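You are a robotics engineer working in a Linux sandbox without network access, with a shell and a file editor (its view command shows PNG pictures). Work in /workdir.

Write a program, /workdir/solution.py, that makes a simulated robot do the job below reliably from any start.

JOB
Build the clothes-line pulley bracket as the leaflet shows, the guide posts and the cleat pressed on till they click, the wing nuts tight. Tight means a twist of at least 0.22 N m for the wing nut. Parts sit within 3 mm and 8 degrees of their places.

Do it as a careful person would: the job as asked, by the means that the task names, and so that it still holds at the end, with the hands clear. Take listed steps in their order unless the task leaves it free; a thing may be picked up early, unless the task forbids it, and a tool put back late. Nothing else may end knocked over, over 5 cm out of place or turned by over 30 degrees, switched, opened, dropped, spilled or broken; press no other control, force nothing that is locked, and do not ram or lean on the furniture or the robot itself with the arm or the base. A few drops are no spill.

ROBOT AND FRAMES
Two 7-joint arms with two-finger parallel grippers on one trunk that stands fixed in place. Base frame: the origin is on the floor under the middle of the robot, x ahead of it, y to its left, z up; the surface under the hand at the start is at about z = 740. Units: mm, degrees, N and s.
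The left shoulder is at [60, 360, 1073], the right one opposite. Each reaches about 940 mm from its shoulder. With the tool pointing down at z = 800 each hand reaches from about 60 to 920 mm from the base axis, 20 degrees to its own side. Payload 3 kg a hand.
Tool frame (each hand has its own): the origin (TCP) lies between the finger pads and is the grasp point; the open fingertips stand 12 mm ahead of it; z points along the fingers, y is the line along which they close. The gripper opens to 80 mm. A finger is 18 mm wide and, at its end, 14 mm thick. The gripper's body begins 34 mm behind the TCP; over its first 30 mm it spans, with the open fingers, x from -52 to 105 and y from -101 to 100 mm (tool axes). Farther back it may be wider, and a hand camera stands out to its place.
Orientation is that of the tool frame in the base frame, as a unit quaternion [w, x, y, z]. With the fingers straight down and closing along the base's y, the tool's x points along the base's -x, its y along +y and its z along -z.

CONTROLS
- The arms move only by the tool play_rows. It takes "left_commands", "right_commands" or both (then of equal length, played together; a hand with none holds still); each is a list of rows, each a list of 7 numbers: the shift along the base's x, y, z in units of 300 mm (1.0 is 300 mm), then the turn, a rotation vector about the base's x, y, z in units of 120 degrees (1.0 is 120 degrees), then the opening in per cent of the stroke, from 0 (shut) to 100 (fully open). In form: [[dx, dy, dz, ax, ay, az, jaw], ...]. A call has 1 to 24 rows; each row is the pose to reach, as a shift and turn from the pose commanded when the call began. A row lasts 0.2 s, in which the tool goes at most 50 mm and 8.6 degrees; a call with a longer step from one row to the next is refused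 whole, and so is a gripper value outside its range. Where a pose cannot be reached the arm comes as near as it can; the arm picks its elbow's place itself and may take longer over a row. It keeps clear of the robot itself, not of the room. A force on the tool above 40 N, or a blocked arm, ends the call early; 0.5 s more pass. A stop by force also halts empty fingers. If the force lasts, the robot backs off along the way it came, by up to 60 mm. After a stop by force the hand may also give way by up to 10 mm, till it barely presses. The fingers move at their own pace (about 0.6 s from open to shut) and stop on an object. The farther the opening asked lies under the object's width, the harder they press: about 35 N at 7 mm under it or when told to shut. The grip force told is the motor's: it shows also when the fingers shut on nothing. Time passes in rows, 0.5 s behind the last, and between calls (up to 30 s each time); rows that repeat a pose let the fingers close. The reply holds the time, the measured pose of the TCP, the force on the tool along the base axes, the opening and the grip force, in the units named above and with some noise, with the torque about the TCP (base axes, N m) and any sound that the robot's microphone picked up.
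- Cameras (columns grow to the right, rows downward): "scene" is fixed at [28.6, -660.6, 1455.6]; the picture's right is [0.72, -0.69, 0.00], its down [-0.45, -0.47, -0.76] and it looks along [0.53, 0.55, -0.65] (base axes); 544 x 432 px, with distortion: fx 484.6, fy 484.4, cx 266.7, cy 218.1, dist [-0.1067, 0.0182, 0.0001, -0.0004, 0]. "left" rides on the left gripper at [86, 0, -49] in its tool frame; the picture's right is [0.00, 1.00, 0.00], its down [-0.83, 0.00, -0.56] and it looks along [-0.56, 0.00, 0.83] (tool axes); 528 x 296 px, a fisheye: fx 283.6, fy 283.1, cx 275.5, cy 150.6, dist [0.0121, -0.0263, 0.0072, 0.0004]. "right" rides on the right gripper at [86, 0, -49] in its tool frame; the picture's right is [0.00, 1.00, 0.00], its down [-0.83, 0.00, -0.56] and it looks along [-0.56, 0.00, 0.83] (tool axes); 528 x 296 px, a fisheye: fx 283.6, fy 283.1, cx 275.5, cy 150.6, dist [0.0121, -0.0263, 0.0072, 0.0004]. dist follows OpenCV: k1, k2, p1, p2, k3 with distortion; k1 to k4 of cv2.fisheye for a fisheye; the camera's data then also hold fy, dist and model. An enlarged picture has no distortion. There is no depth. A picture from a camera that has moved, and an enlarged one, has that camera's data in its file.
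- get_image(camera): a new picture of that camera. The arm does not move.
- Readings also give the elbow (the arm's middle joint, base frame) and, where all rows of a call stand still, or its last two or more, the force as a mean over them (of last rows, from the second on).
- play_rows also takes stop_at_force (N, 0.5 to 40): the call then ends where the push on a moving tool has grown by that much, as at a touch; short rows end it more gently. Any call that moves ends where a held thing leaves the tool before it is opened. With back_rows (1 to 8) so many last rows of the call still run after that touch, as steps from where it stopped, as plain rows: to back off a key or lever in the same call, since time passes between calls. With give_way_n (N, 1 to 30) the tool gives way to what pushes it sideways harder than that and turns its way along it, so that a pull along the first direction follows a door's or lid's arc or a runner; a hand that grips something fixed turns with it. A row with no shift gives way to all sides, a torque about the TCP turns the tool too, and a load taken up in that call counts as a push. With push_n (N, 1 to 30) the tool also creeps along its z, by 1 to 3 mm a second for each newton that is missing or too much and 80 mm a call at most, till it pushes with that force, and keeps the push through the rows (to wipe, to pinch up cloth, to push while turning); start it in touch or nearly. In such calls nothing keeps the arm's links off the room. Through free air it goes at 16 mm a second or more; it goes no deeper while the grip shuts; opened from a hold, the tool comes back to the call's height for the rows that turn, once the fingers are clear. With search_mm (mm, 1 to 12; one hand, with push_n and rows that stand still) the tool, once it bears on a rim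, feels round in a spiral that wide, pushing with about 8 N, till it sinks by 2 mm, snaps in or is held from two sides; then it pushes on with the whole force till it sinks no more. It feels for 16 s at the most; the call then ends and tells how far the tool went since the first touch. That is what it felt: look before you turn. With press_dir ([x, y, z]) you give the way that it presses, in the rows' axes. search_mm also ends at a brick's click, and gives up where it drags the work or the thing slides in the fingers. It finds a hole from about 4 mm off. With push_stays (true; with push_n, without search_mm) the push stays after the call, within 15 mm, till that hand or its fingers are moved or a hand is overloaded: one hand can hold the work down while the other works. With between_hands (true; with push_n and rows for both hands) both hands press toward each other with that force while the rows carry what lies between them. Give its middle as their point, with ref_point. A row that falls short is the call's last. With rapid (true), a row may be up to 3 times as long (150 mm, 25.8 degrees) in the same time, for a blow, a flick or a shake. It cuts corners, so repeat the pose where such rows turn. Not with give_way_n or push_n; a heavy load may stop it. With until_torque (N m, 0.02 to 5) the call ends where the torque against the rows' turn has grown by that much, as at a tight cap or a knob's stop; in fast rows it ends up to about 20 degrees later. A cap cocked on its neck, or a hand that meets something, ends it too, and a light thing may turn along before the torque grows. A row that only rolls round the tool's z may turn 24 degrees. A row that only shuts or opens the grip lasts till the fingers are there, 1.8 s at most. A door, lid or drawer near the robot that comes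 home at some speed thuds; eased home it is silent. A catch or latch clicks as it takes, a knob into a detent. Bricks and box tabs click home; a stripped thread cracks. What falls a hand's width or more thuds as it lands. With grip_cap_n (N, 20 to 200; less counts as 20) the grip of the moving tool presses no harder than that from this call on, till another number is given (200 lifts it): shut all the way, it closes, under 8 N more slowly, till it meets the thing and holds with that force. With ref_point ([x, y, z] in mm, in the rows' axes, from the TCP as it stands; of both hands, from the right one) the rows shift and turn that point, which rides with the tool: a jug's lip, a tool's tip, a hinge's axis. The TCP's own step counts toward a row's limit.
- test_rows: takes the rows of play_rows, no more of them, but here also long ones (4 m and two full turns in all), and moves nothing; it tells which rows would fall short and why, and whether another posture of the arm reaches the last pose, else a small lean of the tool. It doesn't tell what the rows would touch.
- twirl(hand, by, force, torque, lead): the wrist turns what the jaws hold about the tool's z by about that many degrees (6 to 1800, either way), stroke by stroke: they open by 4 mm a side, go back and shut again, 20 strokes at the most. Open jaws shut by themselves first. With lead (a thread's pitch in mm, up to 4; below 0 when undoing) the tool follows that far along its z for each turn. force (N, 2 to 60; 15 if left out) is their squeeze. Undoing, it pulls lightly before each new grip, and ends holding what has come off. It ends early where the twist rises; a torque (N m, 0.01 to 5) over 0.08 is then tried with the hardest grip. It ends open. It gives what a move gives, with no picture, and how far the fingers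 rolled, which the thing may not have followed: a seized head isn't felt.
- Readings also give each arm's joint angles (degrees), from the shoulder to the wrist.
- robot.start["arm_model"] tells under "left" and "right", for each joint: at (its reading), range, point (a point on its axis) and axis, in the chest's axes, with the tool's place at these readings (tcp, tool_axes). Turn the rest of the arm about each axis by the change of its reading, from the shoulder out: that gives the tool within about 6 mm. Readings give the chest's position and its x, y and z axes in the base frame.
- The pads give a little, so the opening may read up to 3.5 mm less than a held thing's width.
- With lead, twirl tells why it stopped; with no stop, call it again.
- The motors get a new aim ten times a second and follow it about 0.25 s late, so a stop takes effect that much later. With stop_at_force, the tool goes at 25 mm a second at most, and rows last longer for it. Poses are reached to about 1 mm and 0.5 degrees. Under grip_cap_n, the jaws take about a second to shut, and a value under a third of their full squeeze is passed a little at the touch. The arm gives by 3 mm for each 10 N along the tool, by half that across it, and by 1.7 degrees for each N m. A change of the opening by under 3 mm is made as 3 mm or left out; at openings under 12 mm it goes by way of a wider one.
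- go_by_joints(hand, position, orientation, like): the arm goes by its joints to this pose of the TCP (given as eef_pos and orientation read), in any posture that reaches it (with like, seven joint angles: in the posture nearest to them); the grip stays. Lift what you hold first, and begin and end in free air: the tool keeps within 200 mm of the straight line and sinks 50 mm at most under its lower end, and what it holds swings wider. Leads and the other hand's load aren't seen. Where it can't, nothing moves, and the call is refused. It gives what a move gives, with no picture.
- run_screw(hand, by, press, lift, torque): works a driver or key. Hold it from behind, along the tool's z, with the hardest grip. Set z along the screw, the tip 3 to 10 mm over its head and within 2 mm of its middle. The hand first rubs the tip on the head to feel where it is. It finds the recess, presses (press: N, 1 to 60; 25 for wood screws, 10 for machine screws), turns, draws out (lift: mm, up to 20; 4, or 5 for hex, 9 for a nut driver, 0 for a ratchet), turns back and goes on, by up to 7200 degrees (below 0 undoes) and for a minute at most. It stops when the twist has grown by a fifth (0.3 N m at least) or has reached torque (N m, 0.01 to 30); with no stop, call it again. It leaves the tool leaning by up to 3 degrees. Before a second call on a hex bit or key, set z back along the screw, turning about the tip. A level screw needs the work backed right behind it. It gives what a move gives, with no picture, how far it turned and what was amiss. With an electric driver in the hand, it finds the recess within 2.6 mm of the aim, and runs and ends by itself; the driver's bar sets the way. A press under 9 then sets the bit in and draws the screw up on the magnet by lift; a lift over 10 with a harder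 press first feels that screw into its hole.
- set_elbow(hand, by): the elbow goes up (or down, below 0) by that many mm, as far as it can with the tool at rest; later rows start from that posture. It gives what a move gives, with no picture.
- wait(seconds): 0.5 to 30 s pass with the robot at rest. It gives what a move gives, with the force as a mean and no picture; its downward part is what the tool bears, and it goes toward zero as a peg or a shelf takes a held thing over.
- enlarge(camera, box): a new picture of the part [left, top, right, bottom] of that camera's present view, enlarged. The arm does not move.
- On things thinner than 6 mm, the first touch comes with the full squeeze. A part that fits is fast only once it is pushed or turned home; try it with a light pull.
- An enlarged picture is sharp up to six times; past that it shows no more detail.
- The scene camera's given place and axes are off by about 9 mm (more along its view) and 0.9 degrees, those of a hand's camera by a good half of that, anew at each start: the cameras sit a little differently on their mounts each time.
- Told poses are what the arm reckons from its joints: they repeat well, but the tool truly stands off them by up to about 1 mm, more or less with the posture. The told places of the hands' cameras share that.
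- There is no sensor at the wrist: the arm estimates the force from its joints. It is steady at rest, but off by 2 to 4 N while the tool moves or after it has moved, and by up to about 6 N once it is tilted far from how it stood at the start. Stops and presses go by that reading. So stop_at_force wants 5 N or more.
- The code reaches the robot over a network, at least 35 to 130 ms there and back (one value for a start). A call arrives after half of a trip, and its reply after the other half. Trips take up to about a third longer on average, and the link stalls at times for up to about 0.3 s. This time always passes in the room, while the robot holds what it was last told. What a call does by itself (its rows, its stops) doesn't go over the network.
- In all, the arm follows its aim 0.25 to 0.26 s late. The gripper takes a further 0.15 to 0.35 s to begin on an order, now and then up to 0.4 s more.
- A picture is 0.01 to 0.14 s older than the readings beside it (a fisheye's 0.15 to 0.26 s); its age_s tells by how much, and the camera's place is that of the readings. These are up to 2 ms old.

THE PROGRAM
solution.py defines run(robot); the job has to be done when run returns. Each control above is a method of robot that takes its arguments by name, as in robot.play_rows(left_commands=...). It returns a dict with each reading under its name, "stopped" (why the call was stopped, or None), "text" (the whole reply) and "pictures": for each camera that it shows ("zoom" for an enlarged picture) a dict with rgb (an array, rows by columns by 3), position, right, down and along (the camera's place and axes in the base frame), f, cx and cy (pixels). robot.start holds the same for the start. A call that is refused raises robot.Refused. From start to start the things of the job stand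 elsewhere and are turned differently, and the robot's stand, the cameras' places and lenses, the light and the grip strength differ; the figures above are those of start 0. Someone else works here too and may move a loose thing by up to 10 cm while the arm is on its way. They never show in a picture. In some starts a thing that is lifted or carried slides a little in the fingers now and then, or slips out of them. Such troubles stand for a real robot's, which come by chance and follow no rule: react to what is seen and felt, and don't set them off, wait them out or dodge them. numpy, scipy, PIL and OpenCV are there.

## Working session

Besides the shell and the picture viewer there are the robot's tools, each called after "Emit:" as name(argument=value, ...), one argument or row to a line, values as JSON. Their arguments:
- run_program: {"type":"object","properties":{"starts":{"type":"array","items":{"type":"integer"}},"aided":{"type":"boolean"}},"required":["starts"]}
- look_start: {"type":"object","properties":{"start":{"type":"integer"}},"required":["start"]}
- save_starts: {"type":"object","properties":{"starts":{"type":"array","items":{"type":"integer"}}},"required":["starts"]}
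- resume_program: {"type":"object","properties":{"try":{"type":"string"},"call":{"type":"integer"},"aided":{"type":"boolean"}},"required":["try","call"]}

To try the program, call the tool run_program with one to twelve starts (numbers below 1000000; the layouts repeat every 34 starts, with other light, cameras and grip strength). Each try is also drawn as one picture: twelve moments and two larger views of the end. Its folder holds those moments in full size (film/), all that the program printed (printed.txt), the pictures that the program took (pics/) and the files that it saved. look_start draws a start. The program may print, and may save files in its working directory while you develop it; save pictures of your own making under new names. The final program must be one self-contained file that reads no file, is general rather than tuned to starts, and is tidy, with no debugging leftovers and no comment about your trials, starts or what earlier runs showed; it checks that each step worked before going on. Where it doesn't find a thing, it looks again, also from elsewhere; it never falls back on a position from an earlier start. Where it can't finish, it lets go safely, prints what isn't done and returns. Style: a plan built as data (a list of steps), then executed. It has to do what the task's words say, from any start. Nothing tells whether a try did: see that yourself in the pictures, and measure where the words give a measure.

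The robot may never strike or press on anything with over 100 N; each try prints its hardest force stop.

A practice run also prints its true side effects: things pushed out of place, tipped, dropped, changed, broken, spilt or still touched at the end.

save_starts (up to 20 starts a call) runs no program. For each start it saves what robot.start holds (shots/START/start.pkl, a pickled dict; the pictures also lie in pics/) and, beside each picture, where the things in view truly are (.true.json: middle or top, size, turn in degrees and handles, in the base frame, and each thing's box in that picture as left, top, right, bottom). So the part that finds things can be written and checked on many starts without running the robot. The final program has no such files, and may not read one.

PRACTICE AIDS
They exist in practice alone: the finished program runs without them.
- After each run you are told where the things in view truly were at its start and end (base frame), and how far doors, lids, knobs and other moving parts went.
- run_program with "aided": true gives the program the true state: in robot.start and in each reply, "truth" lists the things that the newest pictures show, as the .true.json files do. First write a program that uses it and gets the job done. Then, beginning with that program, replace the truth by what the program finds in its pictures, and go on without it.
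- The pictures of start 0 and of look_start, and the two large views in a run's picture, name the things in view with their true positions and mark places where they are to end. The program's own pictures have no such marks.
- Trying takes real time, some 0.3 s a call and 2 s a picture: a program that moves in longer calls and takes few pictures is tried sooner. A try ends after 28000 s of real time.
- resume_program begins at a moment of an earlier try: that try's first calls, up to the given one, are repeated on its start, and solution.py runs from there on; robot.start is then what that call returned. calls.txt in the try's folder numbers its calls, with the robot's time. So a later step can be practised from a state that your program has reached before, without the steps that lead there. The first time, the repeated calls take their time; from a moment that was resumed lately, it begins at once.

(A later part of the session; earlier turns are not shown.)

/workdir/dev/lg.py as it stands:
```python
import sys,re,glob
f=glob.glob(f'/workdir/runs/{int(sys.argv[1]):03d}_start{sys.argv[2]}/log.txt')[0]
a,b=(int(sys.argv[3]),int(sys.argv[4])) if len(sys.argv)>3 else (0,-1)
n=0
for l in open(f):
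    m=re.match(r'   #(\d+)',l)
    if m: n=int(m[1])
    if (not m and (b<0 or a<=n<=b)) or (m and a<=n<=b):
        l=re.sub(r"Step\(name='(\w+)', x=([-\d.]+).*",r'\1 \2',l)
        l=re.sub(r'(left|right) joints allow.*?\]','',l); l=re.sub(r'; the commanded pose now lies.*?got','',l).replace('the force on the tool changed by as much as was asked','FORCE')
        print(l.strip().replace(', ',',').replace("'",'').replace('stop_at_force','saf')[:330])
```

```bash
cd /workdir && python3 dev/lg.py 12 15 | head -24 | cut -c1-260; echo; python3 dev/lg.py 12 0 | grep -E "^(in_hand|seated|insert|STEP|TROUBLE|pick)" | cut -c1-100
```

```text
STEP post -80.0 call 0 t 0
camera_mount [-1.5,2.03,-2.44,0.24,0.05,0.03]
camera_mount [1.32,-1.06,4.48,0.03,0.34,-0.15]
survey (417.7,71.2,740.0|yaw77.0 lean0.0 to0) bar:1.00@655,60/0 pulley:0.95@412,416/0 pulley:0.92@567,202/0 bush:0.92@480,-292/0 pulley:0.91@644,246/0 bush:0.88@579,-273/0 pulley:0.88@646,465/0 cleat:0.86@526,-173/90 nut:0.86@632,-282/90 bush:0.85@525,-219/0 n
open_end_down lean 90 ratio 23.6
measure post True 0.92 (724.6,169.4,747.0|yaw-121.1 lean90.0 to149)
open_end_down lean 90 ratio 102.0
measure post True 0.89 (724.4,170.1,747.0|yaw-120.9 lean90.0 to149)
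pick left post tilt -20 w=12.9
put (483.6,348.0,740.0|yaw0.0 lean0.0 to0)
open_end_down lean 0 ratio 37.5
measure post True 0.82 (484.7,348.0,740.0|yaw0.0 lean0.0 to0)
open_end_down lean 0 ratio 56.3
measure post True 0.82 (484.8,347.7,740.0|yaw0.0 lean0.0 to0)
pick left post tilt 0 w=13.3
in_hand post 1.00 [-1.5,0.3,-0.5,0.0,0.8,-0.0]
measure_bracket (420.2,71.3,740.4|yaw76.9 lean0.1 to-58)
TROUBLE the post sits badly in the fingers
STEP post -80.0 call 61 t 80.4
put (508.4,348.2,740.0|yaw0.0 lean0.0 to0)
survey (417.9,71.1,740.0|yaw77.0 lean0.0 to0) bar:1.00@655,61/0 pulley:0.94@643,246/0 cleat:0.93@526,-173/90 pulley:0.93@646,465/0 pulley:0.93@567,201/0 pulley:0.91@412,416/0 post:0.88@550,58/90 bush:0.88@525,-219/0 post:0.87@504,348/0 nut:0.86@632,-281/90 pos
open_end_down lean 0 ratio 27.0
measure post True 0.82 (506.5,347.7,740.0|yaw0.0 lean0.0 to0)
open_end_down lean 0 ratio 41.0

STEP post -80.0 call 0 t 0
pick left post tilt 30 w=12.9
pick right post tilt -20 w=12.9
pick right post tilt 0 w=12.9
in_hand post 0.90 [-0.3,-0.0,0.4,0.0,-0.3,0.0]
in_hand post 0.93 [-0.5,0.1,0.1,-0.0,-0.1,0.0]
insert foot above seat 1.7
seated post 0.98 [0.0,-0.1,1.3,0.0,0.0,0.0]
seated post 0.97 [-0.1,0.0,0.4,0.0,0.0,0.0]
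STEP post 0.0 call 96 t 128.5
pick left post tilt -10 w=12.9
pick left post tilt -20 w=12.9
pick left post tilt 0 w=13.2
in_hand post 1.00 [0.0,-0.3,-0.1,-0.0,0.1,0.0]
in_hand post 1.00 [0.0,0.0,-0.2,0.0,0.3,0.0]
insert foot above seat 1.7
seated post 0.96 [-0.3,-0.2,1.9,0.0,0.0,0.0]
seated post 0.98 [-0.1,0.0,0.6,0.0,0.0,0.0]
STEP post 80.0 call 163 t 238.4
pick left post tilt -20 w=12.9
pick left post tilt 0 w=13.2
in_hand post 1.00 [-0.3,-0.3,-0.4,-0.0,0.5,0.0]
in_hand post 1.00 [0.4,-0.3,0.2,-0.0,-0.3,0.0]
insert foot above seat 2.0
seated post 0.98 [-0.0,0.3,2.1,0.0,0.0,0.0]
seated post 0.98 [-0.2,0.1,0.8,0.0,0.0,0.0]
STEP bush -120.0 call 213 t 321.0
pick left bush tilt 0 w=13.2
in_hand bush 1.00 [0.6,-0.3,-0.4,-0.0,0.0,-0.0]
in_hand bush 0.95 [-0.2,0.0,-0.2,0.0,-0.0,-0.0]
insert foot above seat 0.9
seated bush 0.78 [0.2,0.2,-0.0,0.0,0.0,0.0]
STEP bush -40.0 call 235 t 349.5
pick right bush tilt 0 w=12.9
in_hand bush 0.94 [-0.2,-0.0,0.4,0.0,0.7,0.0]
in_hand bush 0.96 [-0.1,0.0,0.2,-0.0,-0.0,0.0]
insert foot above seat 0.2
seated bush 0.89 [-0.0,-0.1,0.2,0.0,0.0,0.0]
STEP bush 40.0 call 258 t 381.4
pick left bush tilt -20 w=13.2
pick left bush tilt 0 w=13.2
in_hand bush 1.00 [-0.5,-0.2,-0.4,-0.0,0.5,-0.0]
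in_hand bush 1.00 [-0.2,-0.1,-0.0,-0.0,-0.0,-0.0]
insert foot above seat 0.6
seated bush 0.90 [0.1,0.3,0.3,0.0,0.0,0.0]
STEP bush 120.0 call 295 t 435.1
pick right bush tilt 0 w=12.9
in_hand bush 1.00 [0.1,0.1,0.4,0.0,0.0,0.0]
in_hand bush 1.00 [-0.5,0.0,0.0,0.0,0.2,0.0]
insert foot above seat 0.6
seated bush 0.90 [0.0,-0.2,0.7,0.0,0.0,0.0]
STEP pulley -120.0 call 318 t 467.4
pick right pulley tilt 0 w=49.8
in_hand pulley 0.97 [-0.9,-0.4,0.9,-0.0,0.6,0.0]
in_hand pulley 0.98 [-0.5,-0.0,-0.1,0.0,-0.2,0.0]
insert foot above seat 0.1
seated pulley 0.95 [0.1,0.0,0.4,0.0,0.0,0.0]
STEP pulley -40.0 call 339 t 496.1
pick left pulley tilt 0 w=50.7
in_hand pulley 0.93 [-1.0,-0.7,0.1,-0.0,0.7,0.0]
in_hand pulley 0.92 [-0.1,-0.0,-0.0,-0.0,0.0,0.0]
insert foot above seat 0.6
seated pulley 0.95 [0.3,-0.1,0.3,0.0,0.0,0.0]
STEP pulley 40.0 call 361 t 528.4
pick left pulley tilt 0 w=49.8
in_hand pulley 0.92 [-0.4,-0.9,-0.2,0.0,0.6,-0.0]
in_hand pulley 0.93 [0.3,0.0,0.2,0.0,-0.0,0.0]
insert foot above seat 0.5
seated pulley 0.97 [0.0,-0.1,-0.2,0.0,0.0,0.0]
STEP pulley 120.0 call 382 t 555.8
pick left pulley tilt 45 w=50.4
pick left pulley tilt 0 w=50.7
in_hand pulley 0.93 [-0.6,-0.5,-0.3,-0.0,0.4,0.0]
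in_hand pulley 0.92 [0.1,-0.2,0.3,-0.0,0.1,0.0]
insert foot above seat 1.1
seated pulley 0.92 [0.7,-0.4,0.9,0.0,0.0,0.0]
STEP bar 0 call 418 t 611.4
pick left bar tilt 0 w=24.9
in_hand bar 0.46 [4.9,0.5,-3.5,-0.0,0.1,0.2]
TROUBLE the bracket is not where it was
STEP bar 0 call 431 t 628.9
pick left bar tilt 0 w=24.6
in_hand bar 0.98 [-0.4,-1.1,-0.6,0.0,0.7,-0.2]
in_hand bar 0.97 [-0.2,-0.4,-0.0,-0.0,-0.1,0.1]
insert foot above seat 4.6
seated bar 0.56 [0.3,-0.0,1.1,0.0,0.0,-0.1]
STEP cleat 176.0 call 474 t 704.2
TROUBLE no hand can take the cleat
STEP cleat 176.0 call 478 t 712.8
TROUBLE no hand can take the cleat
STEP cleat 176.0 call 498 t 762.8
TROUBLE no hand can take the cleat
```

```bash
cd /workdir && python3 dev/lg.py 12 3 209 216 | cut -c1-330 | tail -12; python3 dev/lg.py 12 3 236 246 | grep -v '^#' | cut -c1-200; echo; python3 dev/lg.py 12 0 423 431 | cut -c1-250;  python3 dev/lg.py 12 0 456 474 | cut -c1-250; grep -c "force on the tool\|over 40\|above 40" runs/012_start0/log.txt; grep -n "40 N\|limit" runs/012_start0/log.txt | cut -c1-400
```

```text
#209 zoom right
measure bush True 0.99 (698.4,52.8,740.0|yaw0.0 lean0.0 to0)
#210 283.8 r play1  p=[698.4,53.9,890.1] F=[0.6,-0.1,1.5] M=0.01 w=36.8 g=0.1
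#211 285.2 r play4  p=[698.4,52.9,781.6] F=[-0.6,-0.4,0.7] M=-0.05 w=36.8 g=0.0
#212 287.7 r play10 {saf: 7.0} p=[698.5,52.9,757.6] F=[-0.4,-0.3,2.2] M=0.0 w=36.8 g=0.0
#213 288.9 r play1  p=[698.5,52.9,757.6] F=[-0.3,-0.4,2.2] M=-0.02 w=12.8 g=46.9
#214 290.1 r play3  p=[698.5,52.4,889.7] F=[0.2,-0.8,-0.6] M=0.07 w=0.0 g=36.3 stopped in row 3 (right hand): the held thing left the tool; the commanded pose is now the measured one
TROUBLE the hand was held back on its way up
STEP bush -40.0 call 214 t 290.1
#215 291.5 r play1  p=[698.6,52.5,890.1] F=[0.1,-0.6,-0.6] M=-0.02 w=37.0 g=0.0
#216 293.8 r go_b  p=[520.0,-150.8,1110.3] F=[-0.8,0.6,2.0] M=0.14 w=37.0 g=0.1
measure bush True 0.91 (476.3,-174.7,740.0|yaw0.0 lean0.0 to0)
pick left bush tilt 0 w=13.1
in_hand bush 0.91 [-8.6,-0.3,7.3,-0.0,-0.8,-0.0]
measure_bracket (475.0,139.1,740.4|yaw93.4 lean0.2 to17)
TROUBLE the bush sits badly in the fingers
STEP bush -40.0 call 244 t 334.6

#423 zoom left
measure bar True 0.79 (611.7,30.6,740.0|yaw73.7 lean0.0 to0)
#424 620.7 l play1  p=[621.4,31.5,889.4] F=[-0.3,-1.5,0.2] M=0.12 w=39.6 g=0.0  stops so far: 1,the hardest at 40 N
#425 622.1 l play4  p=[612.2,30.7,776.7] F=[0.5,-0.1,0.6] M=0.14 w=39.6 g=0.0  stops so far: 1,the hardest at 40 N
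#426 624.8 l play10 {saf: 7.0} p=[612.3,30.4,753.3] F=[0.3,-0.3,1.9] M=-0.1 w=39.6 g=0.0  stops so far: 1,the hardest at 40 N
#427 626.0 l play1  p=[612.2,30.4,753.5] F=[0.5,-0.2,1.5] M=-0.03 w=24.9 g=34.6  stops so far: 1,the hardest at 40 N
#428 627.4 l play4  p=[611.8,30.9,889.2] F=[-0.5,-2.2,-1.3] M=0.07 w=24.9 g=34.8  stops so far: 1,the hardest at 40 N
pick left bar tilt 0 w=24.9
#429 628.9 l go_b  p=[493.0,-16.6,889.2] F=[-0.6,-0.6,0.5] M=-0.06 w=24.9 g=35.0  stops so far: 1,the hardest at 40 N
#430 zoom left
in_hand bar 0.46 [4.9,0.5,-3.5,-0.0,0.1,0.2]
#431 zoom left
TROUBLE the bracket is not where it was
STEP bar 0 call 431 t 628.9
#456 zoom left
measure bar True 0.96 (618.2,372.7,740.0|yaw0.1 lean0.0 to0)
#457 684.5 l play2  p=[617.8,372.8,890.0] F=[-1.4,-0.8,0.4] M=0.06 w=80.1 g=0.0  stops so far: 1,the hardest at 40 N
#458 zoom left
measure bar True 0.98 (618.0,372.7,740.0|yaw0.1 lean0.0 to0)
#459 686.0 l play1  p=[617.9,372.9,890.0] F=[-1.3,-0.9,0.4] M=0.06 w=39.9 g=0.1  stops so far: 1,the hardest at 40 N
#460 687.4 l play4  p=[618.4,372.8,777.5] F=[-0.5,-1.1,1.5] M=0.02 w=39.9 g=0.0  stops so far: 1,the hardest at 40 N
#461 690.0 l play10 {saf: 7.0} p=[618.6,372.5,753.8] F=[-0.8,-1.4,0.8] M=-0.09 w=39.9 g=0.0  stops so far: 1,the hardest at 40 N
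#462 691.2 l play1  p=[618.6,372.5,753.7] F=[-0.8,-1.2,1.5] M=-0.14 w=24.6 g=35.1  stops so far: 1,the hardest at 40 N
#463 692.7 l play4  p=[617.6,372.6,889.4] F=[0.4,-0.8,-0.1] M=0.03 w=24.6 g=35.2  stops so far: 1,the hardest at 40 N
pick left bar tilt 0 w=24.6
#464 694.9 l go_b  p=[492.3,-15.9,889.7] F=[1.0,-0.9,-0.4] M=-0.09 w=24.6 g=35.6  stops so far: 1,the hardest at 40 N
#465 zoom left
in_hand bar 0.98 [-0.4,-1.1,-0.6,0.0,0.7,-0.2]
#466 zoom left
measure_bracket (494.0,-15.6,740.0|yaw-93.0 lean0.0 to80)
#467 697.2 l play3  p=[494.5,-15.8,830.2] F=[0.2,0.2,0.4] M=0.08 w=24.6 g=35.5  stops so far: 1,the hardest at 40 N
#468 zoom left
in_hand bar 0.97 [-0.2,-0.4,-0.0,-0.0,-0.1,0.1]
#469 zoom left
measure_bracket (493.0,-16.6,739.8|yaw-92.8 lean0.0 to-102)
#470 701.8 l play16 {saf: 7} p=[494.9,-16.6,799.0] F=[0.1,0.2,0.8] M=0.01 w=24.6 g=35.0 stopped in row 16 (left hand): FORCE stops so far: 1,the hardest at 40 N
insert foot above seat 4.6
#471 703.0 l play1  p=[494.7,-16.4,799.5] F=[0.2,0.0,2.0] M=0.01 w=39.6 g=0.1  stops so far: 1,the hardest at 40 N
#472 704.2 l play3  p=[494.6,-16.2,854.5] F=[-1.4,-0.1,1.1] M=-0.12 w=39.6 g=0.1  stops so far: 1,the hardest at 40 N
#473 zoom left
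measure_bracket (493.3,-16.0,740.3|yaw-92.8 lean0.0 to-90)
#474 zoom left
seated bar 0.56 [0.3,-0.0,1.1,0.0,0.0,-0.1]
STEP cleat 176.0 call 474 t 704.2
14
285:   #209 318.4 l play4  p=[487.8, -95.9, 793.2] F=[-0.7, -1.0, 3.5] M=0.0 w=9.9 g=0.0 stopped in row 4 (left hand): the force on the tool passed its limit at 40 N (the readings are from after the stop); the commanded pose is now the measured one heard: snap stops so far: 1, the hardest at 40 N
286:   #210 319.4 l play2  p=[488.4, -95.5, 838.8] F=[1.1, -1.0, 1.0] M=-0.02 w=0.0 g=0.1  stops so far: 1, the hardest at 40 N
287:   #211 321.0 l play1  p=[488.4, -95.6, 839.0] F=[1.2, -0.3, -0.2] M=-0.03 w=60.3 g=0.1  stops so far: 1, the hardest at 40 N
293:   #214 322.9 l play2  p=[488.0, -95.1, 890.1] F=[0.2, -0.3, 0.9] M=0.01 w=60.3 g=0.0  stops so far: 1, the hardest at 40 N
294:   #215 324.5 l go_b  p=[402.5, -185.8, 889.6] F=[0.6, 0.0, 0.7] M=0.02 w=60.3 g=0.1  stops so far: 1, the hardest at 40 N
297:   #217 327.8 l go_b  p=[403.1, -184.8, 889.7] F=[0.2, -1.7, 0.6] M=0.1 w=60.3 g=0.0  stops so far: 1, the hardest at 40 N
300:   #219 329.3 l play1  p=[403.0, -185.4, 890.2] F=[0.1, -1.3, 0.5] M=0.03 w=37.5 g=0.0  stops so far: 1, the hardest at 40 N
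301:   #220 330.7 l play4  p=[403.6, -185.0, 781.3] F=[-0.2, -0.1, 1.9] M=-0.01 w=37.5 g=0.0  stops so far: 1, the hardest at 40 N
302:   #221 333.4 l play10 {'stop_at_force': 7.0} p=[403.4, -185.4, 757.1] F=[1.6, -0.8, 0.4] M=0.0 w=37.5 g=0.0  stops so far: 1, the hardest at 40 N
303:   #222 334.7 l play1  p=[403.4, -185.5, 757.2] F=[1.5, -0.7, 0.3] M=0.0 w=13.2 g=34.8  stops so far: 1, the hardest at 40 N
304:   #223 335.9 l play3  p=[403.3, -184.5, 890.2] F=[0.9, -0.2, 0.5] M=0.17 w=13.2 g=34.8  stops so far: 1, the hardest at 40 N
306:   #224 337.7 l go_b  p=[499.7, 103.8, 890.0] F=[-1.3, -2.8, 0.5] M=-0.03 w=13.2 g=35.2  stops so far: 1, the hardest at 40 N
311:   #227 339.8 l play3  p=[500.7, 103.3, 833.8] F=[0.5, 0.0, 0.2] M=0.12 w=13.2 g=35.0  stops so far: 1, the hardest at 40 N
316:   #230 345.9 l play24 {'stop_at_force': 7} p=[501.2, 103.0, 777.1] F=[1.2, 1.2, 2.1] M=0.0 w=13.2 g=35.0  stops so far: 1, the hardest at 40 N
317:   #231 347.1 l play1 {'stop_at_force': 7} p=[501.1, 103.1, 777.0] F=[0.8, 1.4, 2.4] M=-0.07 w=13.2 g=34.9 stopped in row 1 (left hand): the force on the tool changed by as much as was asked; the commanded pose now lies on the row's line, as far along as the tool got stops so far: 1, the hardest at 40 N
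319:   #232 348.3 l play1  p=[501.1, 103.1, 777.0] F=[1.0, 1.3, 2.2] M=-0.07 w=37.2 g=0.1  stops so far: 1, the hardest at 40 N
320:   #233 349.5 l play3  p=[500.6, 103.4, 831.6] F=[0.1, 0.3, 1.2] M=0.03 w=37.2 g=0.0  stops so far: 1, the hardest at 40 N
326:   #236 351.4 l play2  p=[500.5, 103.4, 890.0] F=[0.7, -1.4, 1.2] M=-0.02 w=37.2 g=0.0  stops so far: 1, the hardest at 40 N
327:   #237 354.2 l go_b  p=[329.5, 519.9, 1080.2] F=[-0.2, -2.2, -0.3] M=0.12 w=37.2 g=0.0  stops so far: 1, the hardest at 40 N
328:   #238 357.1 r go_b  p=[622.0, -188.5, 889.9] F=[-0.7, 0.0, 0.7] M=0.0 w=60.3 g=0.1  stops so far: 1, the hardest at 40 N
331:   #240 359.0 r go_b  p=[622.4, -189.0, 890.0] F=[-1.2, 0.2, 0.4] M=0.06 w=60.3 g=0.1  stops so far: 1, the hardest at 40 N
334:   #242 360.4 r play1  p=[622.4, -188.9, 890.1] F=[-1.2, 0.0, 0.5] M=0.03 w=37.5 g=0.1  stops so far: 1, the hardest at 40 N
335:   #243 361.9 r play4  p=[622.6, -188.7, 781.1] F=[-1.0, 0.5, -0.6] M=-0.03 w=37.5 g=0.1  stops so far: 1, the hardest at 40 N
336:   #244 364.5 r play10 {'stop_at_force': 7.0} p=[622.6, -189.0, 757.6] F=[-0.5, -0.6, -1.2] M=-0.03 w=37.5 g=0.1  stops so far: 1, the hardest at 40 N
337:   #245 365.9 r play1  p=[622.5, -189.0, 757.6] F=[-0.4, -0.5, -1.3] M=-0.01 w=12.9 g=34.8  stops so far: 1, the hardest at 40 N
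338:   #246 367.1 r play3  p=[622.4, -189.4, 889.5] F=[-0.7, 0.0, -1.7] M=-0.02 w=12.9 g=35.0  stops so far: 1, the hardest at 40 N
340:   #247 369.5 r go_b  p=[496.0, 22.1, 890.0] F=[0.0, -0.1, -0.5] M=-0.03 w=12.9 g=35.1  stops so far: 1, the hardest at 40 N
345:   #250 372.3 r play3  p=[495.4, 22.7, 834.6] F=[-1.3, -0.7, 0.6] M=0.03 w=12.9 g=35.1  stops so far: 1, the hardest at 40 N
350:   #253 378.4 r play24 {'stop_at_force': 7} p=[495.6, 23.0, 777.9] F=[-0.6, 0.2, 0.5] M=0.0 w=12.9 g=35.3  stops so far: 1, the hardest at 40 N
351:   #254 379.2 r play1 {'stop_at_force': 7} p=[495.8, 23.2, 777.6] F=[-1.6, -0.4, 3.9] M=-0.01 w=12.9 g=35.5  stops so far: 1, the hardest at 40 N
353:   #255 380.2 r play1  p=[495.9, 23.3, 775.3] F=[-0.4, 0.4, 0.5] M=-0.06 w=36.9 g=0.0  stops so far: 1, the hardest at 40 N
354:   #256 381.4 r play3  p=[495.0, 22.7, 830.1] F=[-1.2, 0.2, -0.9] M=0.2 w=36.9 g=0.1  stops so far: 1, the hardest at 40 N
360:   #259 383.4 r play2  p=[495.7, 22.5, 889.5] F=[0.5, 0.0, -0.4] M=-0.04 w=36.9 g=0.0  stops so far: 1, the hardest at 40 N
361:   #260 386.4 r go_b  p=[330.0, -520.4, 1080.1] F=[-1.5, -0.3, -1.0] M=-0.05 w=36.9 g=0.0  stops so far: 1, the hardest at 40 N
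362:   #261 390.6 l go_b  p=[371.4, -338.9, 889.6] F=[-0.1, -0.4, -0.3] M=0.02 w=37.2 g=0.1  stops so far: 1, the hardest at 40 N
365:   #263 393.4 l go_b  p=[388.5, -373.5, 890.1] F=[0.0, 0.5, 2.0] M=0.09 w=37.2 g=0.1  stops so far: 1, the hardest at 40 N
368:   #265 394.5 l play1  p=[388.5, -373.4, 890.0] F=[-0.3, 0.5, 1.9] M=0.11 w=37.2 g=0.2  stops so far: 1, the hardest at 40 N
369:   #266 395.9 l play4  p=[388.1, -372.2, 781.6] F=[-0.3, -0.3, 1.1] M=0.18 w=37.2 g=0.1  stops so far: 1, the hardest at 40 N
370:   #267 398.5 l play10 {'stop_at_force': 7.0} p=[387.9, -372.6, 757.7] F=[1.2, 0.0, 3.2] M=0.09 w=37.2 g=0.1  stops so far: 1, the hardest at 40 N
371:   #268 399.9 l play1  p=[387.9, -372.6, 757.4] F=[1.2, 0.0, 3.1] M=0.1 w=13.2 g=34.9  stops so far: 1, the hardest at 40 N
372:   #269 401.1 l play3  p=[388.0, -372.2, 888.8] F=[1.0, -1.8, 1.4] M=0.18 w=13.2 g=34.6  stops so far: 1, the hardest at 40 N
374:   #270 402.9 l go_b  p=[387.4, -274.9, 890.4] F=[-0.1, 0.7, 1.0] M=0.04 w=13.2 g=35.4  stops so far: 1, the hardest at 40 N
375:   #271 404.3 l play4  p=[387.3, -275.4, 781.3] F=[-0.1, -1.5, 1.5] M=0.22 w=13.2 g=35.2  stops so far: 1, the hardest at 40 N
376:   #272 406.9 l play10 {'stop_at_force': 6} p=[387.5, -275.7, 757.5] F=[0.0, -0.6, 3.6] M=0.23 w=13.2 g=35.6  stops so far: 1, the hardest at 40 N
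377:   #273 408.1 l play1  p=[387.5, -275.6, 757.4] F=[0.4, -0.8, 2.5] M=0.08 w=37.2 g=0.0  stops so far: 1, the hardest at 40 N
378:   #274 409.3 l play3  p=[387.1, -275.2, 889.7] F=[-0.2, -0.6, 0.1] M=0.09 w=37.2 g=0.1  stops so far: 1, the hardest at 40 N
380:   #275 411.3 l go_b  p=[388.4, -276.4, 889.9] F=[-0.4, 0.0, 0.8] M=0.02 w=37.2 g=0.0  stops so far: 1, the hardest at 40 N
383:   #277 413.5 l go_b  p=[388.1, -277.1, 890.2] F=[-0.2, -0.6, 0.6] M=-0.03 w=37.2 g=0.1  stops so far: 1, the hardest at 40 N
386:   #279 414.6 l play1  p=[388.1, -277.1, 890.2] F=[-0.2, -0.7, 0.6] M=-0.03 w=37.2 g=0.1  stops so far: 1, the hardest at 40 N
387:   #280 416.0 l play4  p=[388.2, -277.1, 781.2] F=[0.8, -1.4, 1.2] M=0.03 w=37.2 g=0.1  stops so far: 1, the hardest at 40 N
388:   #281 418.6 l play10 {'stop_at_force': 7.0} p=[388.1, -276.8, 757.5] F=[0.8, -0.6, 2.4] M=0.01 w=37.2 g=0.0  stops so far: 1, the hardest at 40 N
389:   #282 420.0 l play1  p=[388.0, -276.8, 757.5] F=[0.7, -0.6, 2.5] M=0.01 w=13.2 g=34.9  stops so far: 1, the hardest at 40 N
390:   #283 421.4 l play3  p=[388.1, -276.5, 890.7] F=[-0.4, 0.3, 1.5] M=0.04 w=13.2 g=35.5  stops so far: 1, the hardest at 40 N
392:   #284 423.2 l go_b  p=[492.1, -55.4, 890.1] F=[-0.9, -1.0, -0.5] M=0.04 w=13.2 g=35.2  stops so far: 1, the hardest at 40 N
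397:   #287 425.2 l play3  p=[489.5, -55.3, 833.8] F=[0.0, -0.4, 0.4] M=-0.07 w=13.2 g=35.6  stops so far: 1, the hardest at 40 N
402:   #290 431.4 l play24 {'stop_at_force': 7} p=[490.9, -55.7, 777.6] F=[-0.2, -0.4, 2.7] M=0.16 w=13.2 g=35.3  stops so far: 1, the hardest at 40 N
403:   #291 432.2 l play1 {'stop_at_force': 7} p=[491.1, -55.8, 777.6] F=[-1.4, 0.7, 6.9] M=0.17 w=13.2 g=34.9  stops so far: 1, the hardest at 40 N
405:   #292 433.8 l play1  p=[491.0, -55.7, 777.5] F=[-0.3, -0.4, 2.2] M=0.15 w=37.2 g=0.0  stops so far: 1, the hardest at 40 N
406:   #293 435.1 l play3  p=[490.4, -55.5, 830.3] F=[-0.3, -0.8, 1.4] M=-0.04 w=37.2 g=0.1  stops so far: 1, the hardest at 40 N
412:   #296 437.1 l play2  p=[490.1, -55.7, 890.3] F=[0.7, 0.3, 1.1] M=0.13 w=37.2 g=0.1  stops so far: 1, the hardest at 40 N
413:   #297 440.1 l go_b  p=[329.8, 520.2, 1080.5] F=[0.9, -1.0, 2.1] M=-0.08 w=37.2 g=0.3  stops so far: 1, the hardest at 40 N
414:   #298 443.6 r go_b  p=[794.5, -431.7, 890.5] F=[-2.0, -1.3, -1.2] M=0.07 w=36.9 g=0.0  stops so far: 1, the hardest at 40 N
417:   #300 445.0 r play2  p=[796.7, -432.7, 890.3] F=[-2.1, -0.5, -1.2] M=0.05 w=36.9 g=0.1  stops so far: 1, the hardest at 40 N
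420:   #302 446.1 r play1  p=[796.7, -432.7, 890.4] F=[-2.0, -0.6, -1.1] M=0.04 w=36.9 g=0.0  stops so far: 1, the hardest at 40 N
421:   #303 447.5 r play4  p=[795.8, -432.9, 781.0] F=[-0.9, 1.2, -0.1] M=0.03 w=36.9 g=0.0  stops so far: 1, the hardest at 40 N
422:   #304 450.1 r play10 {'stop_at_force': 7.0} p=[795.8, -433.1, 756.8] F=[-1.5, 0.1, 0.4] M=-0.01 w=36.9 g=0.0  stops so far: 1, the hardest at 40 N
423:   #305 451.3 r play1  p=[796.0, -433.0, 757.1] F=[-1.4, 0.2, 0.3] M=-0.01 w=12.9 g=34.8  stops so far: 1, the hardest at 40 N
424:   #306 452.5 r play3  p=[795.9, -432.5, 890.1] F=[-1.1, -0.1, -0.4] M=-0.06 w=12.9 g=35.0  stops so far: 1, the hardest at 40 N
426:   #307 455.3 r go_b  p=[486.8, -136.4, 890.1] F=[-0.3, -0.7, -2.1] M=0.05 w=12.9 g=34.7  stops so far: 1, the hardest at 40 N
431:   #310 457.4 r play3  p=[487.0, -136.2, 833.6] F=[-1.2, -0.3, 1.2] M=0.05 w=12.9 g=34.2  stops so far: 1, the hardest at 40 N
436:   #313 463.5 r play24 {'stop_at_force': 7} p=[487.0, -136.5, 777.1] F=[-1.1, 0.5, -0.5] M=-0.02 w=12.9 g=35.2  stops so far: 1, the hardest at 40 N
437:   #314 464.9 r play1 {'stop_at_force': 7} p=[487.0, -136.5, 777.0] F=[-0.9, 0.5, -0.6] M=-0.01 w=12.9 g=35.0 stopped in row 1 (right hand): the force on the tool changed by as much as was asked; the commanded pose now lies on the row's line, as far along as the tool got stops so far: 1, the hardest at 40 N
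439:   #315 466.2 r play1  p=[487.1, -136.5, 777.0] F=[-1.0, 0.5, -0.3] M=-0.02 w=36.9 g=0.1  stops so far: 1, the hardest at 40 N
440:   #316 467.4 r play3  p=[486.8, -136.6, 832.1] F=[-0.6, 1.0, 0.4] M=-0.01 w=36.9 g=0.0  stops so far: 1, the hardest at 40 N
446:   #319 469.4 r play2  p=[487.5, -136.2, 890.4] F=[-1.2, 0.2, -0.8] M=-0.13 w=36.9 g=0.0  stops so far: 1, the hardest at 40 N
447:   #320 471.9 r go_b  p=[333.6, 193.7, 890.0] F=[-1.1, 1.2, -0.3] M=0.02 w=36.9 g=0.0  stops so far: 1, the hardest at 40 N
450:   #322 474.4 r go_b  p=[336.3, 192.4, 890.3] F=[-0.3, -0.2, -1.0] M=0.02 w=36.9 g=0.1  stops so far: 1, the hardest at 40 N
453:   #324 475.9 r play1  p=[336.1, 192.4, 890.1] F=[-0.3, -0.1, -1.2] M=0.03 w=66.9 g=0.1  stops so far: 1, the hardest at 40 N
454:   #325 477.3 r play4  p=[335.8, 190.7, 777.0] F=[0.3, -0.1, 0.0] M=-0.09 w=66.9 g=0.1  stops so far: 1, the hardest at 40 N
< truncated lines 143-153 >
...far: 1, the hardest at 40 N
483:   #344 506.0 l play3  p=[721.3, 160.8, 889.8] F=[1.0, -0.6, 1.4] M=0.04 w=37.2 g=0.0  stops so far: 1, the hardest at 40 N
486:   #346 507.5 l play1  p=[721.0, 160.5, 889.8] F=[0.8, -0.5, 1.1] M=0.07 w=67.2 g=0.1  stops so far: 1, the hardest at 40 N
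487:   #347 508.9 l play4  p=[721.2, 161.4, 777.0] F=[-0.5, -1.5, 2.0] M=0.03 w=67.2 g=0.0  stops so far: 1, the hardest at 40 N
488:   #348 511.5 l play10 {'stop_at_force': 7.0} p=[721.2, 161.2, 752.8] F=[0.6, 0.3, 1.4] M=0.13 w=67.2 g=0.1  stops so far: 1, the hardest at 40 N
489:   #349 513.2 l play1  p=[721.3, 161.1, 752.9] F=[0.6, 0.3, 1.3] M=0.12 w=50.7 g=35.2  stops so far: 1, the hardest at 40 N
490:   #350 514.8 l play4  p=[720.9, 161.9, 890.9] F=[0.4, -0.4, 0.4] M=-0.02 w=50.7 g=34.5  stops so far: 1, the hardest at 40 N
492:   #351 516.9 l go_b  p=[497.1, 23.0, 890.1] F=[0.8, 0.1, -0.4] M=0.08 w=50.7 g=35.1  stops so far: 1, the hardest at 40 N
497:   #354 519.2 l play3  p=[495.5, 25.5, 829.3] F=[-0.8, 0.3, 0.2] M=0.14 w=50.7 g=34.8  stops so far: 1, the hardest at 40 N
502:   #357 525.5 l play24 {'stop_at_force': 7} p=[495.6, 24.6, 775.9] F=[-1.0, 0.8, 4.5] M=0.1 w=50.7 g=35.0  stops so far: 1, the hardest at 40 N
504:   #358 527.2 l play1  p=[495.6, 24.7, 775.9] F=[0.1, -0.1, -0.7] M=0.11 w=66.9 g=0.0  stops so far: 1, the hardest at 40 N
505:   #359 528.4 l play3  p=[495.2, 25.0, 828.6] F=[0.6, -1.3, 0.5] M=-0.02 w=66.9 g=0.1  stops so far: 1, the hardest at 40 N
511:   #362 530.5 l play2  p=[495.4, 25.1, 889.7] F=[-1.6, 1.1, 0.2] M=0.03 w=66.9 g=0.0  stops so far: 1, the hardest at 40 N
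512:   #363 532.5 l go_b  p=[650.3, 337.5, 889.6] F=[-0.1, -0.1, 0.6] M=0.0 w=66.9 g=0.0  stops so far: 1, the hardest at 40 N
515:   #365 534.0 l play2  p=[652.8, 335.2, 890.5] F=[0.5, 0.7, 0.1] M=0.0 w=66.9 g=0.0  stops so far: 1, the hardest at 40 N
518:   #367 535.1 l play1  p=[652.7, 335.3, 890.6] F=[0.5, 0.7, 0.1] M=0.0 w=66.9 g=0.0  stops so far: 1, the hardest at 40 N
519:   #368 536.5 l play4  p=[651.8, 335.5, 777.1] F=[0.6, 0.2, 0.6] M=0.01 w=66.9 g=0.1  stops so far: 1, the hardest at 40 N
520:   #369 539.1 l play10 {'stop_at_force': 7.0} p=[652.3, 335.4, 753.3] F=[1.1, -0.7, 1.8] M=0.04 w=66.9 g=0.1  stops so far: 1, the hardest at 40 N
521:   #370 540.6 l play1  p=[652.3, 335.4, 753.3] F=[1.1, -0.6, 1.8] M=0.03 w=49.8 g=34.3  stops so far: 1, the hardest at 40 N
522:   #371 542.0 l play4  p=[651.4, 335.6, 890.3] F=[0.6, -1.4, 1.0] M=0.01 w=49.8 g=35.5  stops so far: 1, the hardest at 40 N
524:   #372 544.1 l go_b  p=[491.0, -56.2, 889.8] F=[1.0, 0.6, 1.0] M=0.06 w=49.8 g=35.2  stops so far: 1, the hardest at 40 N
529:   #375 546.6 l play3  p=[491.0, -54.7, 829.5] F=[0.3, -1.0, 1.5] M=0.1 w=49.8 g=35.0  stops so far: 1, the hardest at 40 N
534:   #378 553.0 l play24 {'stop_at_force': 7} p=[492.0, -56.0, 776.3] F=[-1.0, 0.2, 7.5] M=-0.04 w=49.8 g=35.0  stops so far: 1, the hardest at 40 N
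536:   #379 554.6 l play1  p=[491.9, -55.9, 776.2] F=[0.4, -1.0, 2.4] M=-0.03 w=66.9 g=0.1  stops so far: 1, the hardest at 40 N
537:   #380 555.8 l play3  p=[491.0, -55.7, 829.2] F=[0.8, -0.9, 0.1] M=0.02 w=66.9 g=0.0  stops so far: 1, the hardest at 40 N
543:   #383 558.1 l play2  p=[491.0, -56.1, 889.7] F=[0.0, -0.4, 0.6] M=-0.08 w=66.9 g=0.1  stops so far: 1, the hardest at 40 N
544:   #384 560.9 l go_b  p=[789.9, 300.0, 890.3] F=[-0.5, -0.2, 0.5] M=-0.06 w=66.9 g=0.0  stops so far: 1, the hardest at 40 N
547:   #386 564.2 l go_b  p=[669.7, 301.3, 980.1] F=[0.1, -1.6, 0.7] M=-0.04 w=66.9 g=0.0  stops so far: 1, the hardest at 40 N
548:   #387 567.0 l go_b  p=[869.4, 295.2, 889.0] F=[1.3, 1.2, 2.4] M=0.08 w=66.9 g=0.1  stops so far: 1, the hardest at 40 N
551:   #389 568.1 l play1  p=[869.4, 294.9, 889.1] F=[1.5, 1.2, 2.5] M=0.07 w=66.9 g=0.1  stops so far: 1, the hardest at 40 N
552:   #390 569.5 l play4  p=[871.0, 296.1, 780.0] F=[1.6, 0.1, 1.9] M=0.07 w=66.9 g=0.0  stops so far: 1, the hardest at 40 N
553:   #391 572.1 l play10 {'stop_at_force': 7.0} p=[871.1, 295.9, 756.2] F=[0.4, 0.7, 2.1] M=0.14 w=66.9 g=0.0  stops so far: 1, the hardest at 40 N
554:   #392 573.8 l play1  p=[871.1, 295.8, 756.1] F=[0.3, 0.7, 2.2] M=0.15 w=50.4 g=34.8  stops so far: 1, the hardest at 40 N
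555:   #393 575.2 l play3  p=[871.0, 296.3, 890.1] F=[0.8, -0.4, 2.6] M=0.18 w=50.4 g=34.8  stops so far: 1, the hardest at 40 N
557:   #394 578.3 l go_b  p=[534.9, 300.0, 889.7] F=[-1.1, -1.9, 0.0] M=-0.38 w=50.4 g=34.8  stops so far: 1, the hardest at 40 N
558:   #395 579.7 l play4  p=[534.1, 300.2, 779.3] F=[-1.2, -1.6, -0.4] M=-0.35 w=50.4 g=35.0  stops so far: 1, the hardest at 40 N
559:   #396 582.3 l play10 {'stop_at_force': 6} p=[534.2, 300.1, 756.1] F=[-0.8, -1.0, 0.4] M=-0.36 w=50.4 g=35.0  stops so far: 1, the hardest at 40 N
560:   #397 583.6 l play1  p=[534.3, 300.2, 755.1] F=[-1.2, -0.7, 0.6] M=-0.37 w=66.3 g=0.1  stops so far: 1, the hardest at 40 N
561:   #398 584.8 l play3  p=[534.6, 299.9, 889.4] F=[-1.0, -0.1, 1.5] M=-0.34 w=66.3 g=0.0  stops so far: 1, the hardest at 40 N
563:   #399 587.2 l go_b  p=[532.6, 300.3, 889.7] F=[-0.5, -0.7, 1.1] M=-0.01 w=66.3 g=0.1  stops so far: 1, the hardest at 40 N
566:   #401 589.0 l go_b  p=[530.3, 300.8, 889.6] F=[0.0, 0.4, -0.1] M=0.02 w=66.3 g=0.0  stops so far: 1, the hardest at 40 N
569:   #403 590.1 l play1  p=[530.3, 300.8, 889.5] F=[0.1, 0.4, -0.1] M=0.01 w=66.3 g=0.2  stops so far: 1, the hardest at 40 N
570:   #404 591.5 l play4  p=[530.7, 300.2, 776.7] F=[-0.1, 0.5, 2.6] M=0.09 w=66.3 g=0.1  stops so far: 1, the hardest at 40 N
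571:   #405 594.1 l play10 {'stop_at_force': 7.0} p=[530.5, 300.1, 753.3] F=[-0.3, 0.0, 4.6] M=0.08 w=66.3 g=0.1  stops so far: 1, the hardest at 40 N
572:   #406 596.0 l play1  p=[530.4, 300.1, 753.2] F=[-0.2, 0.1, 4.7] M=0.09 w=50.7 g=34.9  stops so far: 1, the hardest at 40 N
573:   #407 597.5 l play4  p=[530.2, 300.5, 889.3] F=[-0.5, 0.7, 0.0] M=0.16 w=50.7 g=35.4  stops so far: 1, the hardest at 40 N
575:   #408 599.7 l go_b  p=[486.7, -136.8, 889.4] F=[0.0, -0.2, 2.3] M=-0.08 w=50.7 g=35.0  stops so far: 1, the hardest at 40 N
580:   #411 602.3 l play3  p=[487.3, -135.5, 828.9] F=[0.1, -1.0, 1.3] M=0.01 w=50.7 g=34.4  stops so far: 1, the hardest at 40 N
585:   #414 609.0 l play24 {'stop_at_force': 7} p=[487.7, -136.4, 776.1] F=[-1.5, -0.1, 1.5] M=0.0 w=50.7 g=35.1 stopped in row 24 (left hand): the force on the tool changed by as much as was asked; the commanded pose now lies on the row's line, as far along as the tool got stops so far: 1, the hardest at 40 N
587:   #415 610.2 l play1  p=[487.7, -136.4, 776.0] F=[-1.5, -0.1, 1.7] M=0.0 w=66.6 g=0.2  stops so far: 1, the hardest at 40 N
588:   #416 611.4 l play3  p=[487.7, -135.5, 831.2] F=[-0.4, 0.5, 1.0] M=0.0 w=66.6 g=0.0  stops so far: 1, the hardest at 40 N
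594:   #419 613.6 l play2  p=[487.5, -135.6, 889.3] F=[0.3, -0.9, 1.0] M=-0.03 w=66.6 g=0.0  stops so far: 1, the hardest at 40 N
595:   #420 615.5 l go_b  p=[617.5, 46.4, 890.0] F=[-0.9, -0.6, 2.0] M=0.05 w=66.6 g=0.0  stops so far: 1, the hardest at 40 N
598:   #422 619.2 l go_b  p=[621.3, 31.3, 889.4] F=[-0.4, -1.6, 0.2] M=0.12 w=66.6 g=0.0  stops so far: 1, the hardest at 40 N
601:   #424 620.7 l play1  p=[621.4, 31.5, 889.4] F=[-0.3, -1.5, 0.2] M=0.12 w=39.6 g=0.0  stops so far: 1, the hardest at 40 N
602:   #425 622.1 l play4  p=[612.2, 30.7, 776.7] F=[0.5, -0.1, 0.6] M=0.14 w=39.6 g=0.0  stops so far: 1, the hardest at 40 N
603:   #426 624.8 l play10 {'stop_at_force': 7.0} p=[612.3, 30.4, 753.3] F=[0.3, -0.3, 1.9] M=-0.1 w=39.6 g=0.0  stops so far: 1, the hardest at 40 N
604:   #427 626.0 l play1  p=[612.2, 30.4, 753.5] F=[0.5, -0.2, 1.5] M=-0.03 w=24.9 g=34.6  stops so far: 1, the hardest at 40 N
605:   #428 627.4 l play4  p=[611.8, 30.9, 889.2] F=[-0.5, -2.2, -1.3] M=0.07 w=24.9 g=34.8  stops so far: 1, the hardest at 40 N
607:   #429 628.9 l go_b  p=[493.0, -16.6, 889.2] F=[-0.6, -0.6, 0.5] M=-0.06 w=24.9 g=35.0  stops so far: 1, the hardest at 40 N
613:   #432 633.0 l go_b  p=[633.5, 370.1, 889.8] F=[-0.6, -0.6, -0.6] M=-0.08 w=24.9 g=35.1  stops so far: 1, the hardest at 40 N
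614:   #433 635.1 l play4  p=[632.8, 371.3, 777.4] F=[0.6, 0.1, 0.0] M=-0.06 w=24.9 g=35.2  stops so far: 1, the hardest at 40 N
615:   #434 637.8 l play10 {'stop_at_force': 6} p=[632.9, 371.5, 752.9] F=[-1.2, -1.2, 0.7] M=0.13 w=24.9 g=35.0  stops so far: 1, the hardest at 40 N
616:   #435 639.0 l play1  p=[633.0, 371.5, 752.9] F=[-1.1, -1.0, 1.7] M=0.06 w=39.9 g=0.0  stops so far: 1, the hardest at 40 N
617:   #436 640.4 l play4  p=[632.7, 371.7, 889.6] F=[0.2, 1.9, 0.6] M=-0.06 w=39.9 g=0.1  stops so far: 1, the hardest at 40 N
619:   #437 642.8 l go_b  p=[519.8, 350.5, 1110.2] F=[-1.6, -0.7, 1.9] M=-0.19 w=39.9 g=0.1  stops so far: 1, the hardest at 40 N
620:   #438 644.0 l play1  p=[519.7, 350.5, 1110.4] F=[-1.7, -0.5, 2.1] M=-0.16 w=80.1 g=0.0  stops so far: 1, the hardest at 40 N
623:   #441 645.8 l go_b  p=[610.3, 349.9, 1109.7] F=[-1.4, -1.5, 1.0] M=-0.03 w=80.1 g=0.0  stops so far: 1, the hardest at 40 N
624:   #442 646.6 l play1  p=[610.1, 350.0, 1110.1] F=[-1.2, -1.5, 0.7] M=-0.02 w=80.1 g=0.1  stops so far: 1, the hardest at 40 N
627:   #445 649.1 l go_b  p=[329.4, 519.9, 1079.9] F=[-0.4, -0.7, -0.2] M=0.09 w=80.1 g=0.1  stops so far: 1, the hardest at 40 N
628:   #446 651.7 r go_b  p=[520.3, -149.5, 1110.1] F=[0.1, 0.0, 0.1] M=0.03 w=66.9 g=0.0  stops so far: 1, the hardest at 40 N
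629:   #447 652.9 r play1  p=[520.1, -150.0, 1110.0] F=[0.0, 0.0, 0.3] M=0.13 w=79.8 g=0.1  stops so far: 1, the hardest at 40 N
632:   #450 654.8 r go_b  p=[610.5, -150.2, 1110.2] F=[-0.8, 0.4, 0.0] M=-0.12 w=79.8 g=0.1  stops so far: 1, the hardest at 40 N
633:   #451 655.6 r play1  p=[610.3, -150.0, 1110.2] F=[-0.5, 0.6, -0.2] M=-0.07 w=79.8 g=0.0  stops so far: 1, the hardest at 40 N
637:   #454 680.3 r go_b  p=[329.6, -519.9, 1080.2] F=[-0.9, 1.2, -0.8] M=0.16 w=79.8 g=0.1  stops so far: 1, the hardest at 40 N
638:   #455 683.0 l go_b  p=[613.7, 374.3, 890.2] F=[-0.8, -0.9, 0.0] M=0.0 w=80.1 g=0.1  stops so far: 1, the hardest at 40 N
641:   #457 684.5 l play2  p=[617.8, 372.8, 890.0] F=[-1.4, -0.8, 0.4] M=0.06 w=80.1 g=0.0  stops so far: 1, the hardest at 40 N
644:   #459 686.0 l play1  p=[617.9, 372.9, 890.0] F=[-1.3, -0.9, 0.4] M=0.06 w=39.9 g=0.1  stops so far: 1, the hardest at 40 N
645:   #460 687.4 l play4  p=[618.4, 372.8, 777.5] F=[-0.5, -1.1, 1.5] M=0.02 w=39.9 g=0.0  stops so far: 1, the hardest at 40 N
646:   #461 690.0 l play10 {'stop_at_force': 7.0} p=[618.6, 372.5, 753.8] F=[-0.8, -1.4, 0.8] M=-0.09 w=39.9 g=0.0  stops so far: 1, the hardest at 40 N
647:   #462 691.2 l play1  p=[618.6, 372.5, 753.7] F=[-0.8, -1.2, 1.5] M=-0.14 w=24.6 g=35.1  stops so far: 1, the hardest at 40 N
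648:   #463 692.7 l play4  p=[617.6, 372.6, 889.4] F=[0.4, -0.8, -0.1] M=0.03 w=24.6 g=35.2  stops so far: 1, the hardest at 40 N
650:   #464 694.9 l go_b  p=[492.3, -15.9, 889.7] F=[1.0, -0.9, -0.4] M=-0.09 w=24.6 g=35.6  stops so far: 1, the hardest at 40 N
655:   #467 697.2 l play3  p=[494.5, -15.8, 830.2] F=[0.2, 0.2, 0.4] M=0.08 w=24.6 g=35.5  stops so far: 1, the hardest at 40 N
660:   #470 701.8 l play16 {'stop_at_force': 7} p=[494.9, -16.6, 799.0] F=[0.1, 0.2, 0.8] M=0.01 w=24.6 g=35.0 stopped in row 16 (left hand): the force on the tool changed by as much as was asked; the commanded pose now lies on the row's line, as far along as the tool got stops so far: 1, the hardest at 40 N
662:   #471 703.0 l play1  p=[494.7, -16.4, 799.5] F=[0.2, 0.0, 2.0] M=0.01 w=39.6 g=0.1  stops so far: 1, the hardest at 40 N
663:   #472 704.2 l play3  p=[494.6, -16.2, 854.5] F=[-1.4, -0.1, 1.1] M=-0.12 w=39.6 g=0.1  stops so far: 1, the hardest at 40 N
669:   #475 706.2 l play1  p=[494.3, -16.3, 890.5] F=[-0.1, 0.1, 1.7] M=-0.06 w=39.6 g=0.0  stops so far: 1, the hardest at 40 N
670:   #476 709.2 l go_b  p=[329.8, 520.0, 1079.9] F=[-0.4, 0.0, 1.0] M=0.01 w=39.6 g=0.0  stops so far: 1, the hardest at 40 N
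671:   #477 712.8 r go_b  p=[812.9, -288.7, 890.4] F=[0.0, 0.1, -0.2] M=-0.1 w=79.8 g=0.0  stops so far: 1, the hardest at 40 N
676:   #479 715.2 r go_b  p=[579.6, -290.0, 1109.8] F=[0.5, 0.2, 0.3] M=-0.09 w=79.8 g=0.1  stops so far: 1, the hardest at 40 N
677:   #480 716.0 r play1  p=[579.8, -290.1, 1110.0] F=[0.7, 0.1, 0.3] M=-0.12 w=79.8 g=0.1  stops so far: 1, the hardest at 40 N
680:   #483 718.0 r go_b  p=[670.0, -289.7, 1109.7] F=[-0.8, -0.3, 0.1] M=0.04 w=79.8 g=0.1  stops so far: 1, the hardest at 40 N
681:   #484 718.8 r play1  p=[669.8, -289.6, 1109.8] F=[-0.9, -0.1, 0.3] M=0.07 w=79.8 g=0.0  stops so far: 1, the hardest at 40 N
684:   #487 721.7 r go_b  p=[329.8, -520.2, 1080.5] F=[0.3, 0.9, -1.1] M=-0.04 w=79.8 g=0.0  stops so far: 1, the hardest at 40 N
685:   #488 724.6 l go_b  p=[579.9, 209.8, 1109.9] F=[-1.2, -0.7, 1.9] M=-0.15 w=39.6 g=0.1  stops so far: 1, the hardest at 40 N
686:   #489 726.0 l play1  p=[580.0, 210.4, 1110.1] F=[-1.3, -1.0, 1.3] M=-0.24 w=79.5 g=0.1  stops so far: 1, the hardest at 40 N
689:   #492 727.8 l go_b  p=[670.0, 210.8, 1110.5] F=[-1.5, -1.0, 0.4] M=-0.05 w=79.5 g=0.1  stops so far: 1, the hardest at 40 N
690:   #493 728.6 l play1  p=[670.0, 210.8, 1110.1] F=[-1.5, -0.8, 0.3] M=-0.08 w=79.5 g=0.0  stops so far: 1, the hardest at 40 N
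694:   #496 759.0 l go_b  p=[329.9, 520.0, 1080.2] F=[-1.6, -0.9, 1.9] M=0.03 w=79.5 g=0.0  stops so far: 1, the hardest at 40 N
695:   #497 762.8 r go_b  p=[813.6, -289.9, 890.4] F=[-1.5, 0.1, -0.6] M=0.06 w=79.8 g=0.1  stops so far: 1, the hardest at 40 N
700:   #499 765.4 r go_b  p=[540.2, -199.6, 1110.0] F=[1.1, -0.2, -0.7] M=0.02 w=79.8 g=0.1  stops so far: 1, the hardest at 40 N
701:   #500 766.2 r play1  p=[540.2, -199.8, 1110.2] F=[0.7, -0.1, -0.2] M=0.02 w=79.8 g=0.0  stops so far: 1, the hardest at 40 N
704:   #503 768.0 r go_b  p=[630.1, -200.0, 1109.8] F=[-0.6, 0.6, -1.4] M=0.08 w=79.8 g=0.1  stops so far: 1, the hardest at 40 N
705:   #504 768.8 r play1  p=[630.1, -200.1, 1109.8] F=[-0.6, 0.5, -1.5] M=0.09 w=79.8 g=0.1  stops so far: 1, the hardest at 40 N
708:   #507 771.6 r go_b  p=[329.9, -520.5, 1079.5] F=[-0.2, 1.5, -1.1] M=-0.07 w=79.8 g=0.0  stops so far: 1, the hardest at 40 N
709:   #508 774.1 l go_b  p=[539.8, 300.3, 1110.1] F=[-1.2, 0.4, 1.4] M=-0.18 w=79.5 g=0.1  stops so far: 1, the hardest at 40 N
710:   #509 774.9 l play1  p=[539.8, 300.4, 1110.0] F=[-1.2, 0.3, 1.4] M=-0.17 w=79.5 g=0.2  stops so far: 1, the hardest at 40 N
713:   #512 776.7 l go_b  p=[629.9, 300.6, 1110.2] F=[-0.1, -0.1, 1.2] M=-0.04 w=79.5 g=0.1  stops so far: 1, the hardest at 40 N
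714:   #513 777.5 l play1  p=[630.0, 300.4, 1110.4] F=[-0.1, 0.1, 1.4] M=-0.01 w=79.5 g=0.0  stops so far: 1, the hardest at 40 N
718:   #516 805.8 l go_b  p=[329.4, 520.1, 1080.2] F=[-0.3, -1.6, 1.1] M=-0.03 w=79.5 g=0.1  stops so far: 1, the hardest at 40 N
719:   #517 809.4 r go_b  p=[813.1, -289.8, 889.4] F=[-0.4, -0.1, -0.9] M=0.07 w=79.8 g=0.1  stops so far: 1, the hardest at 40 N
```

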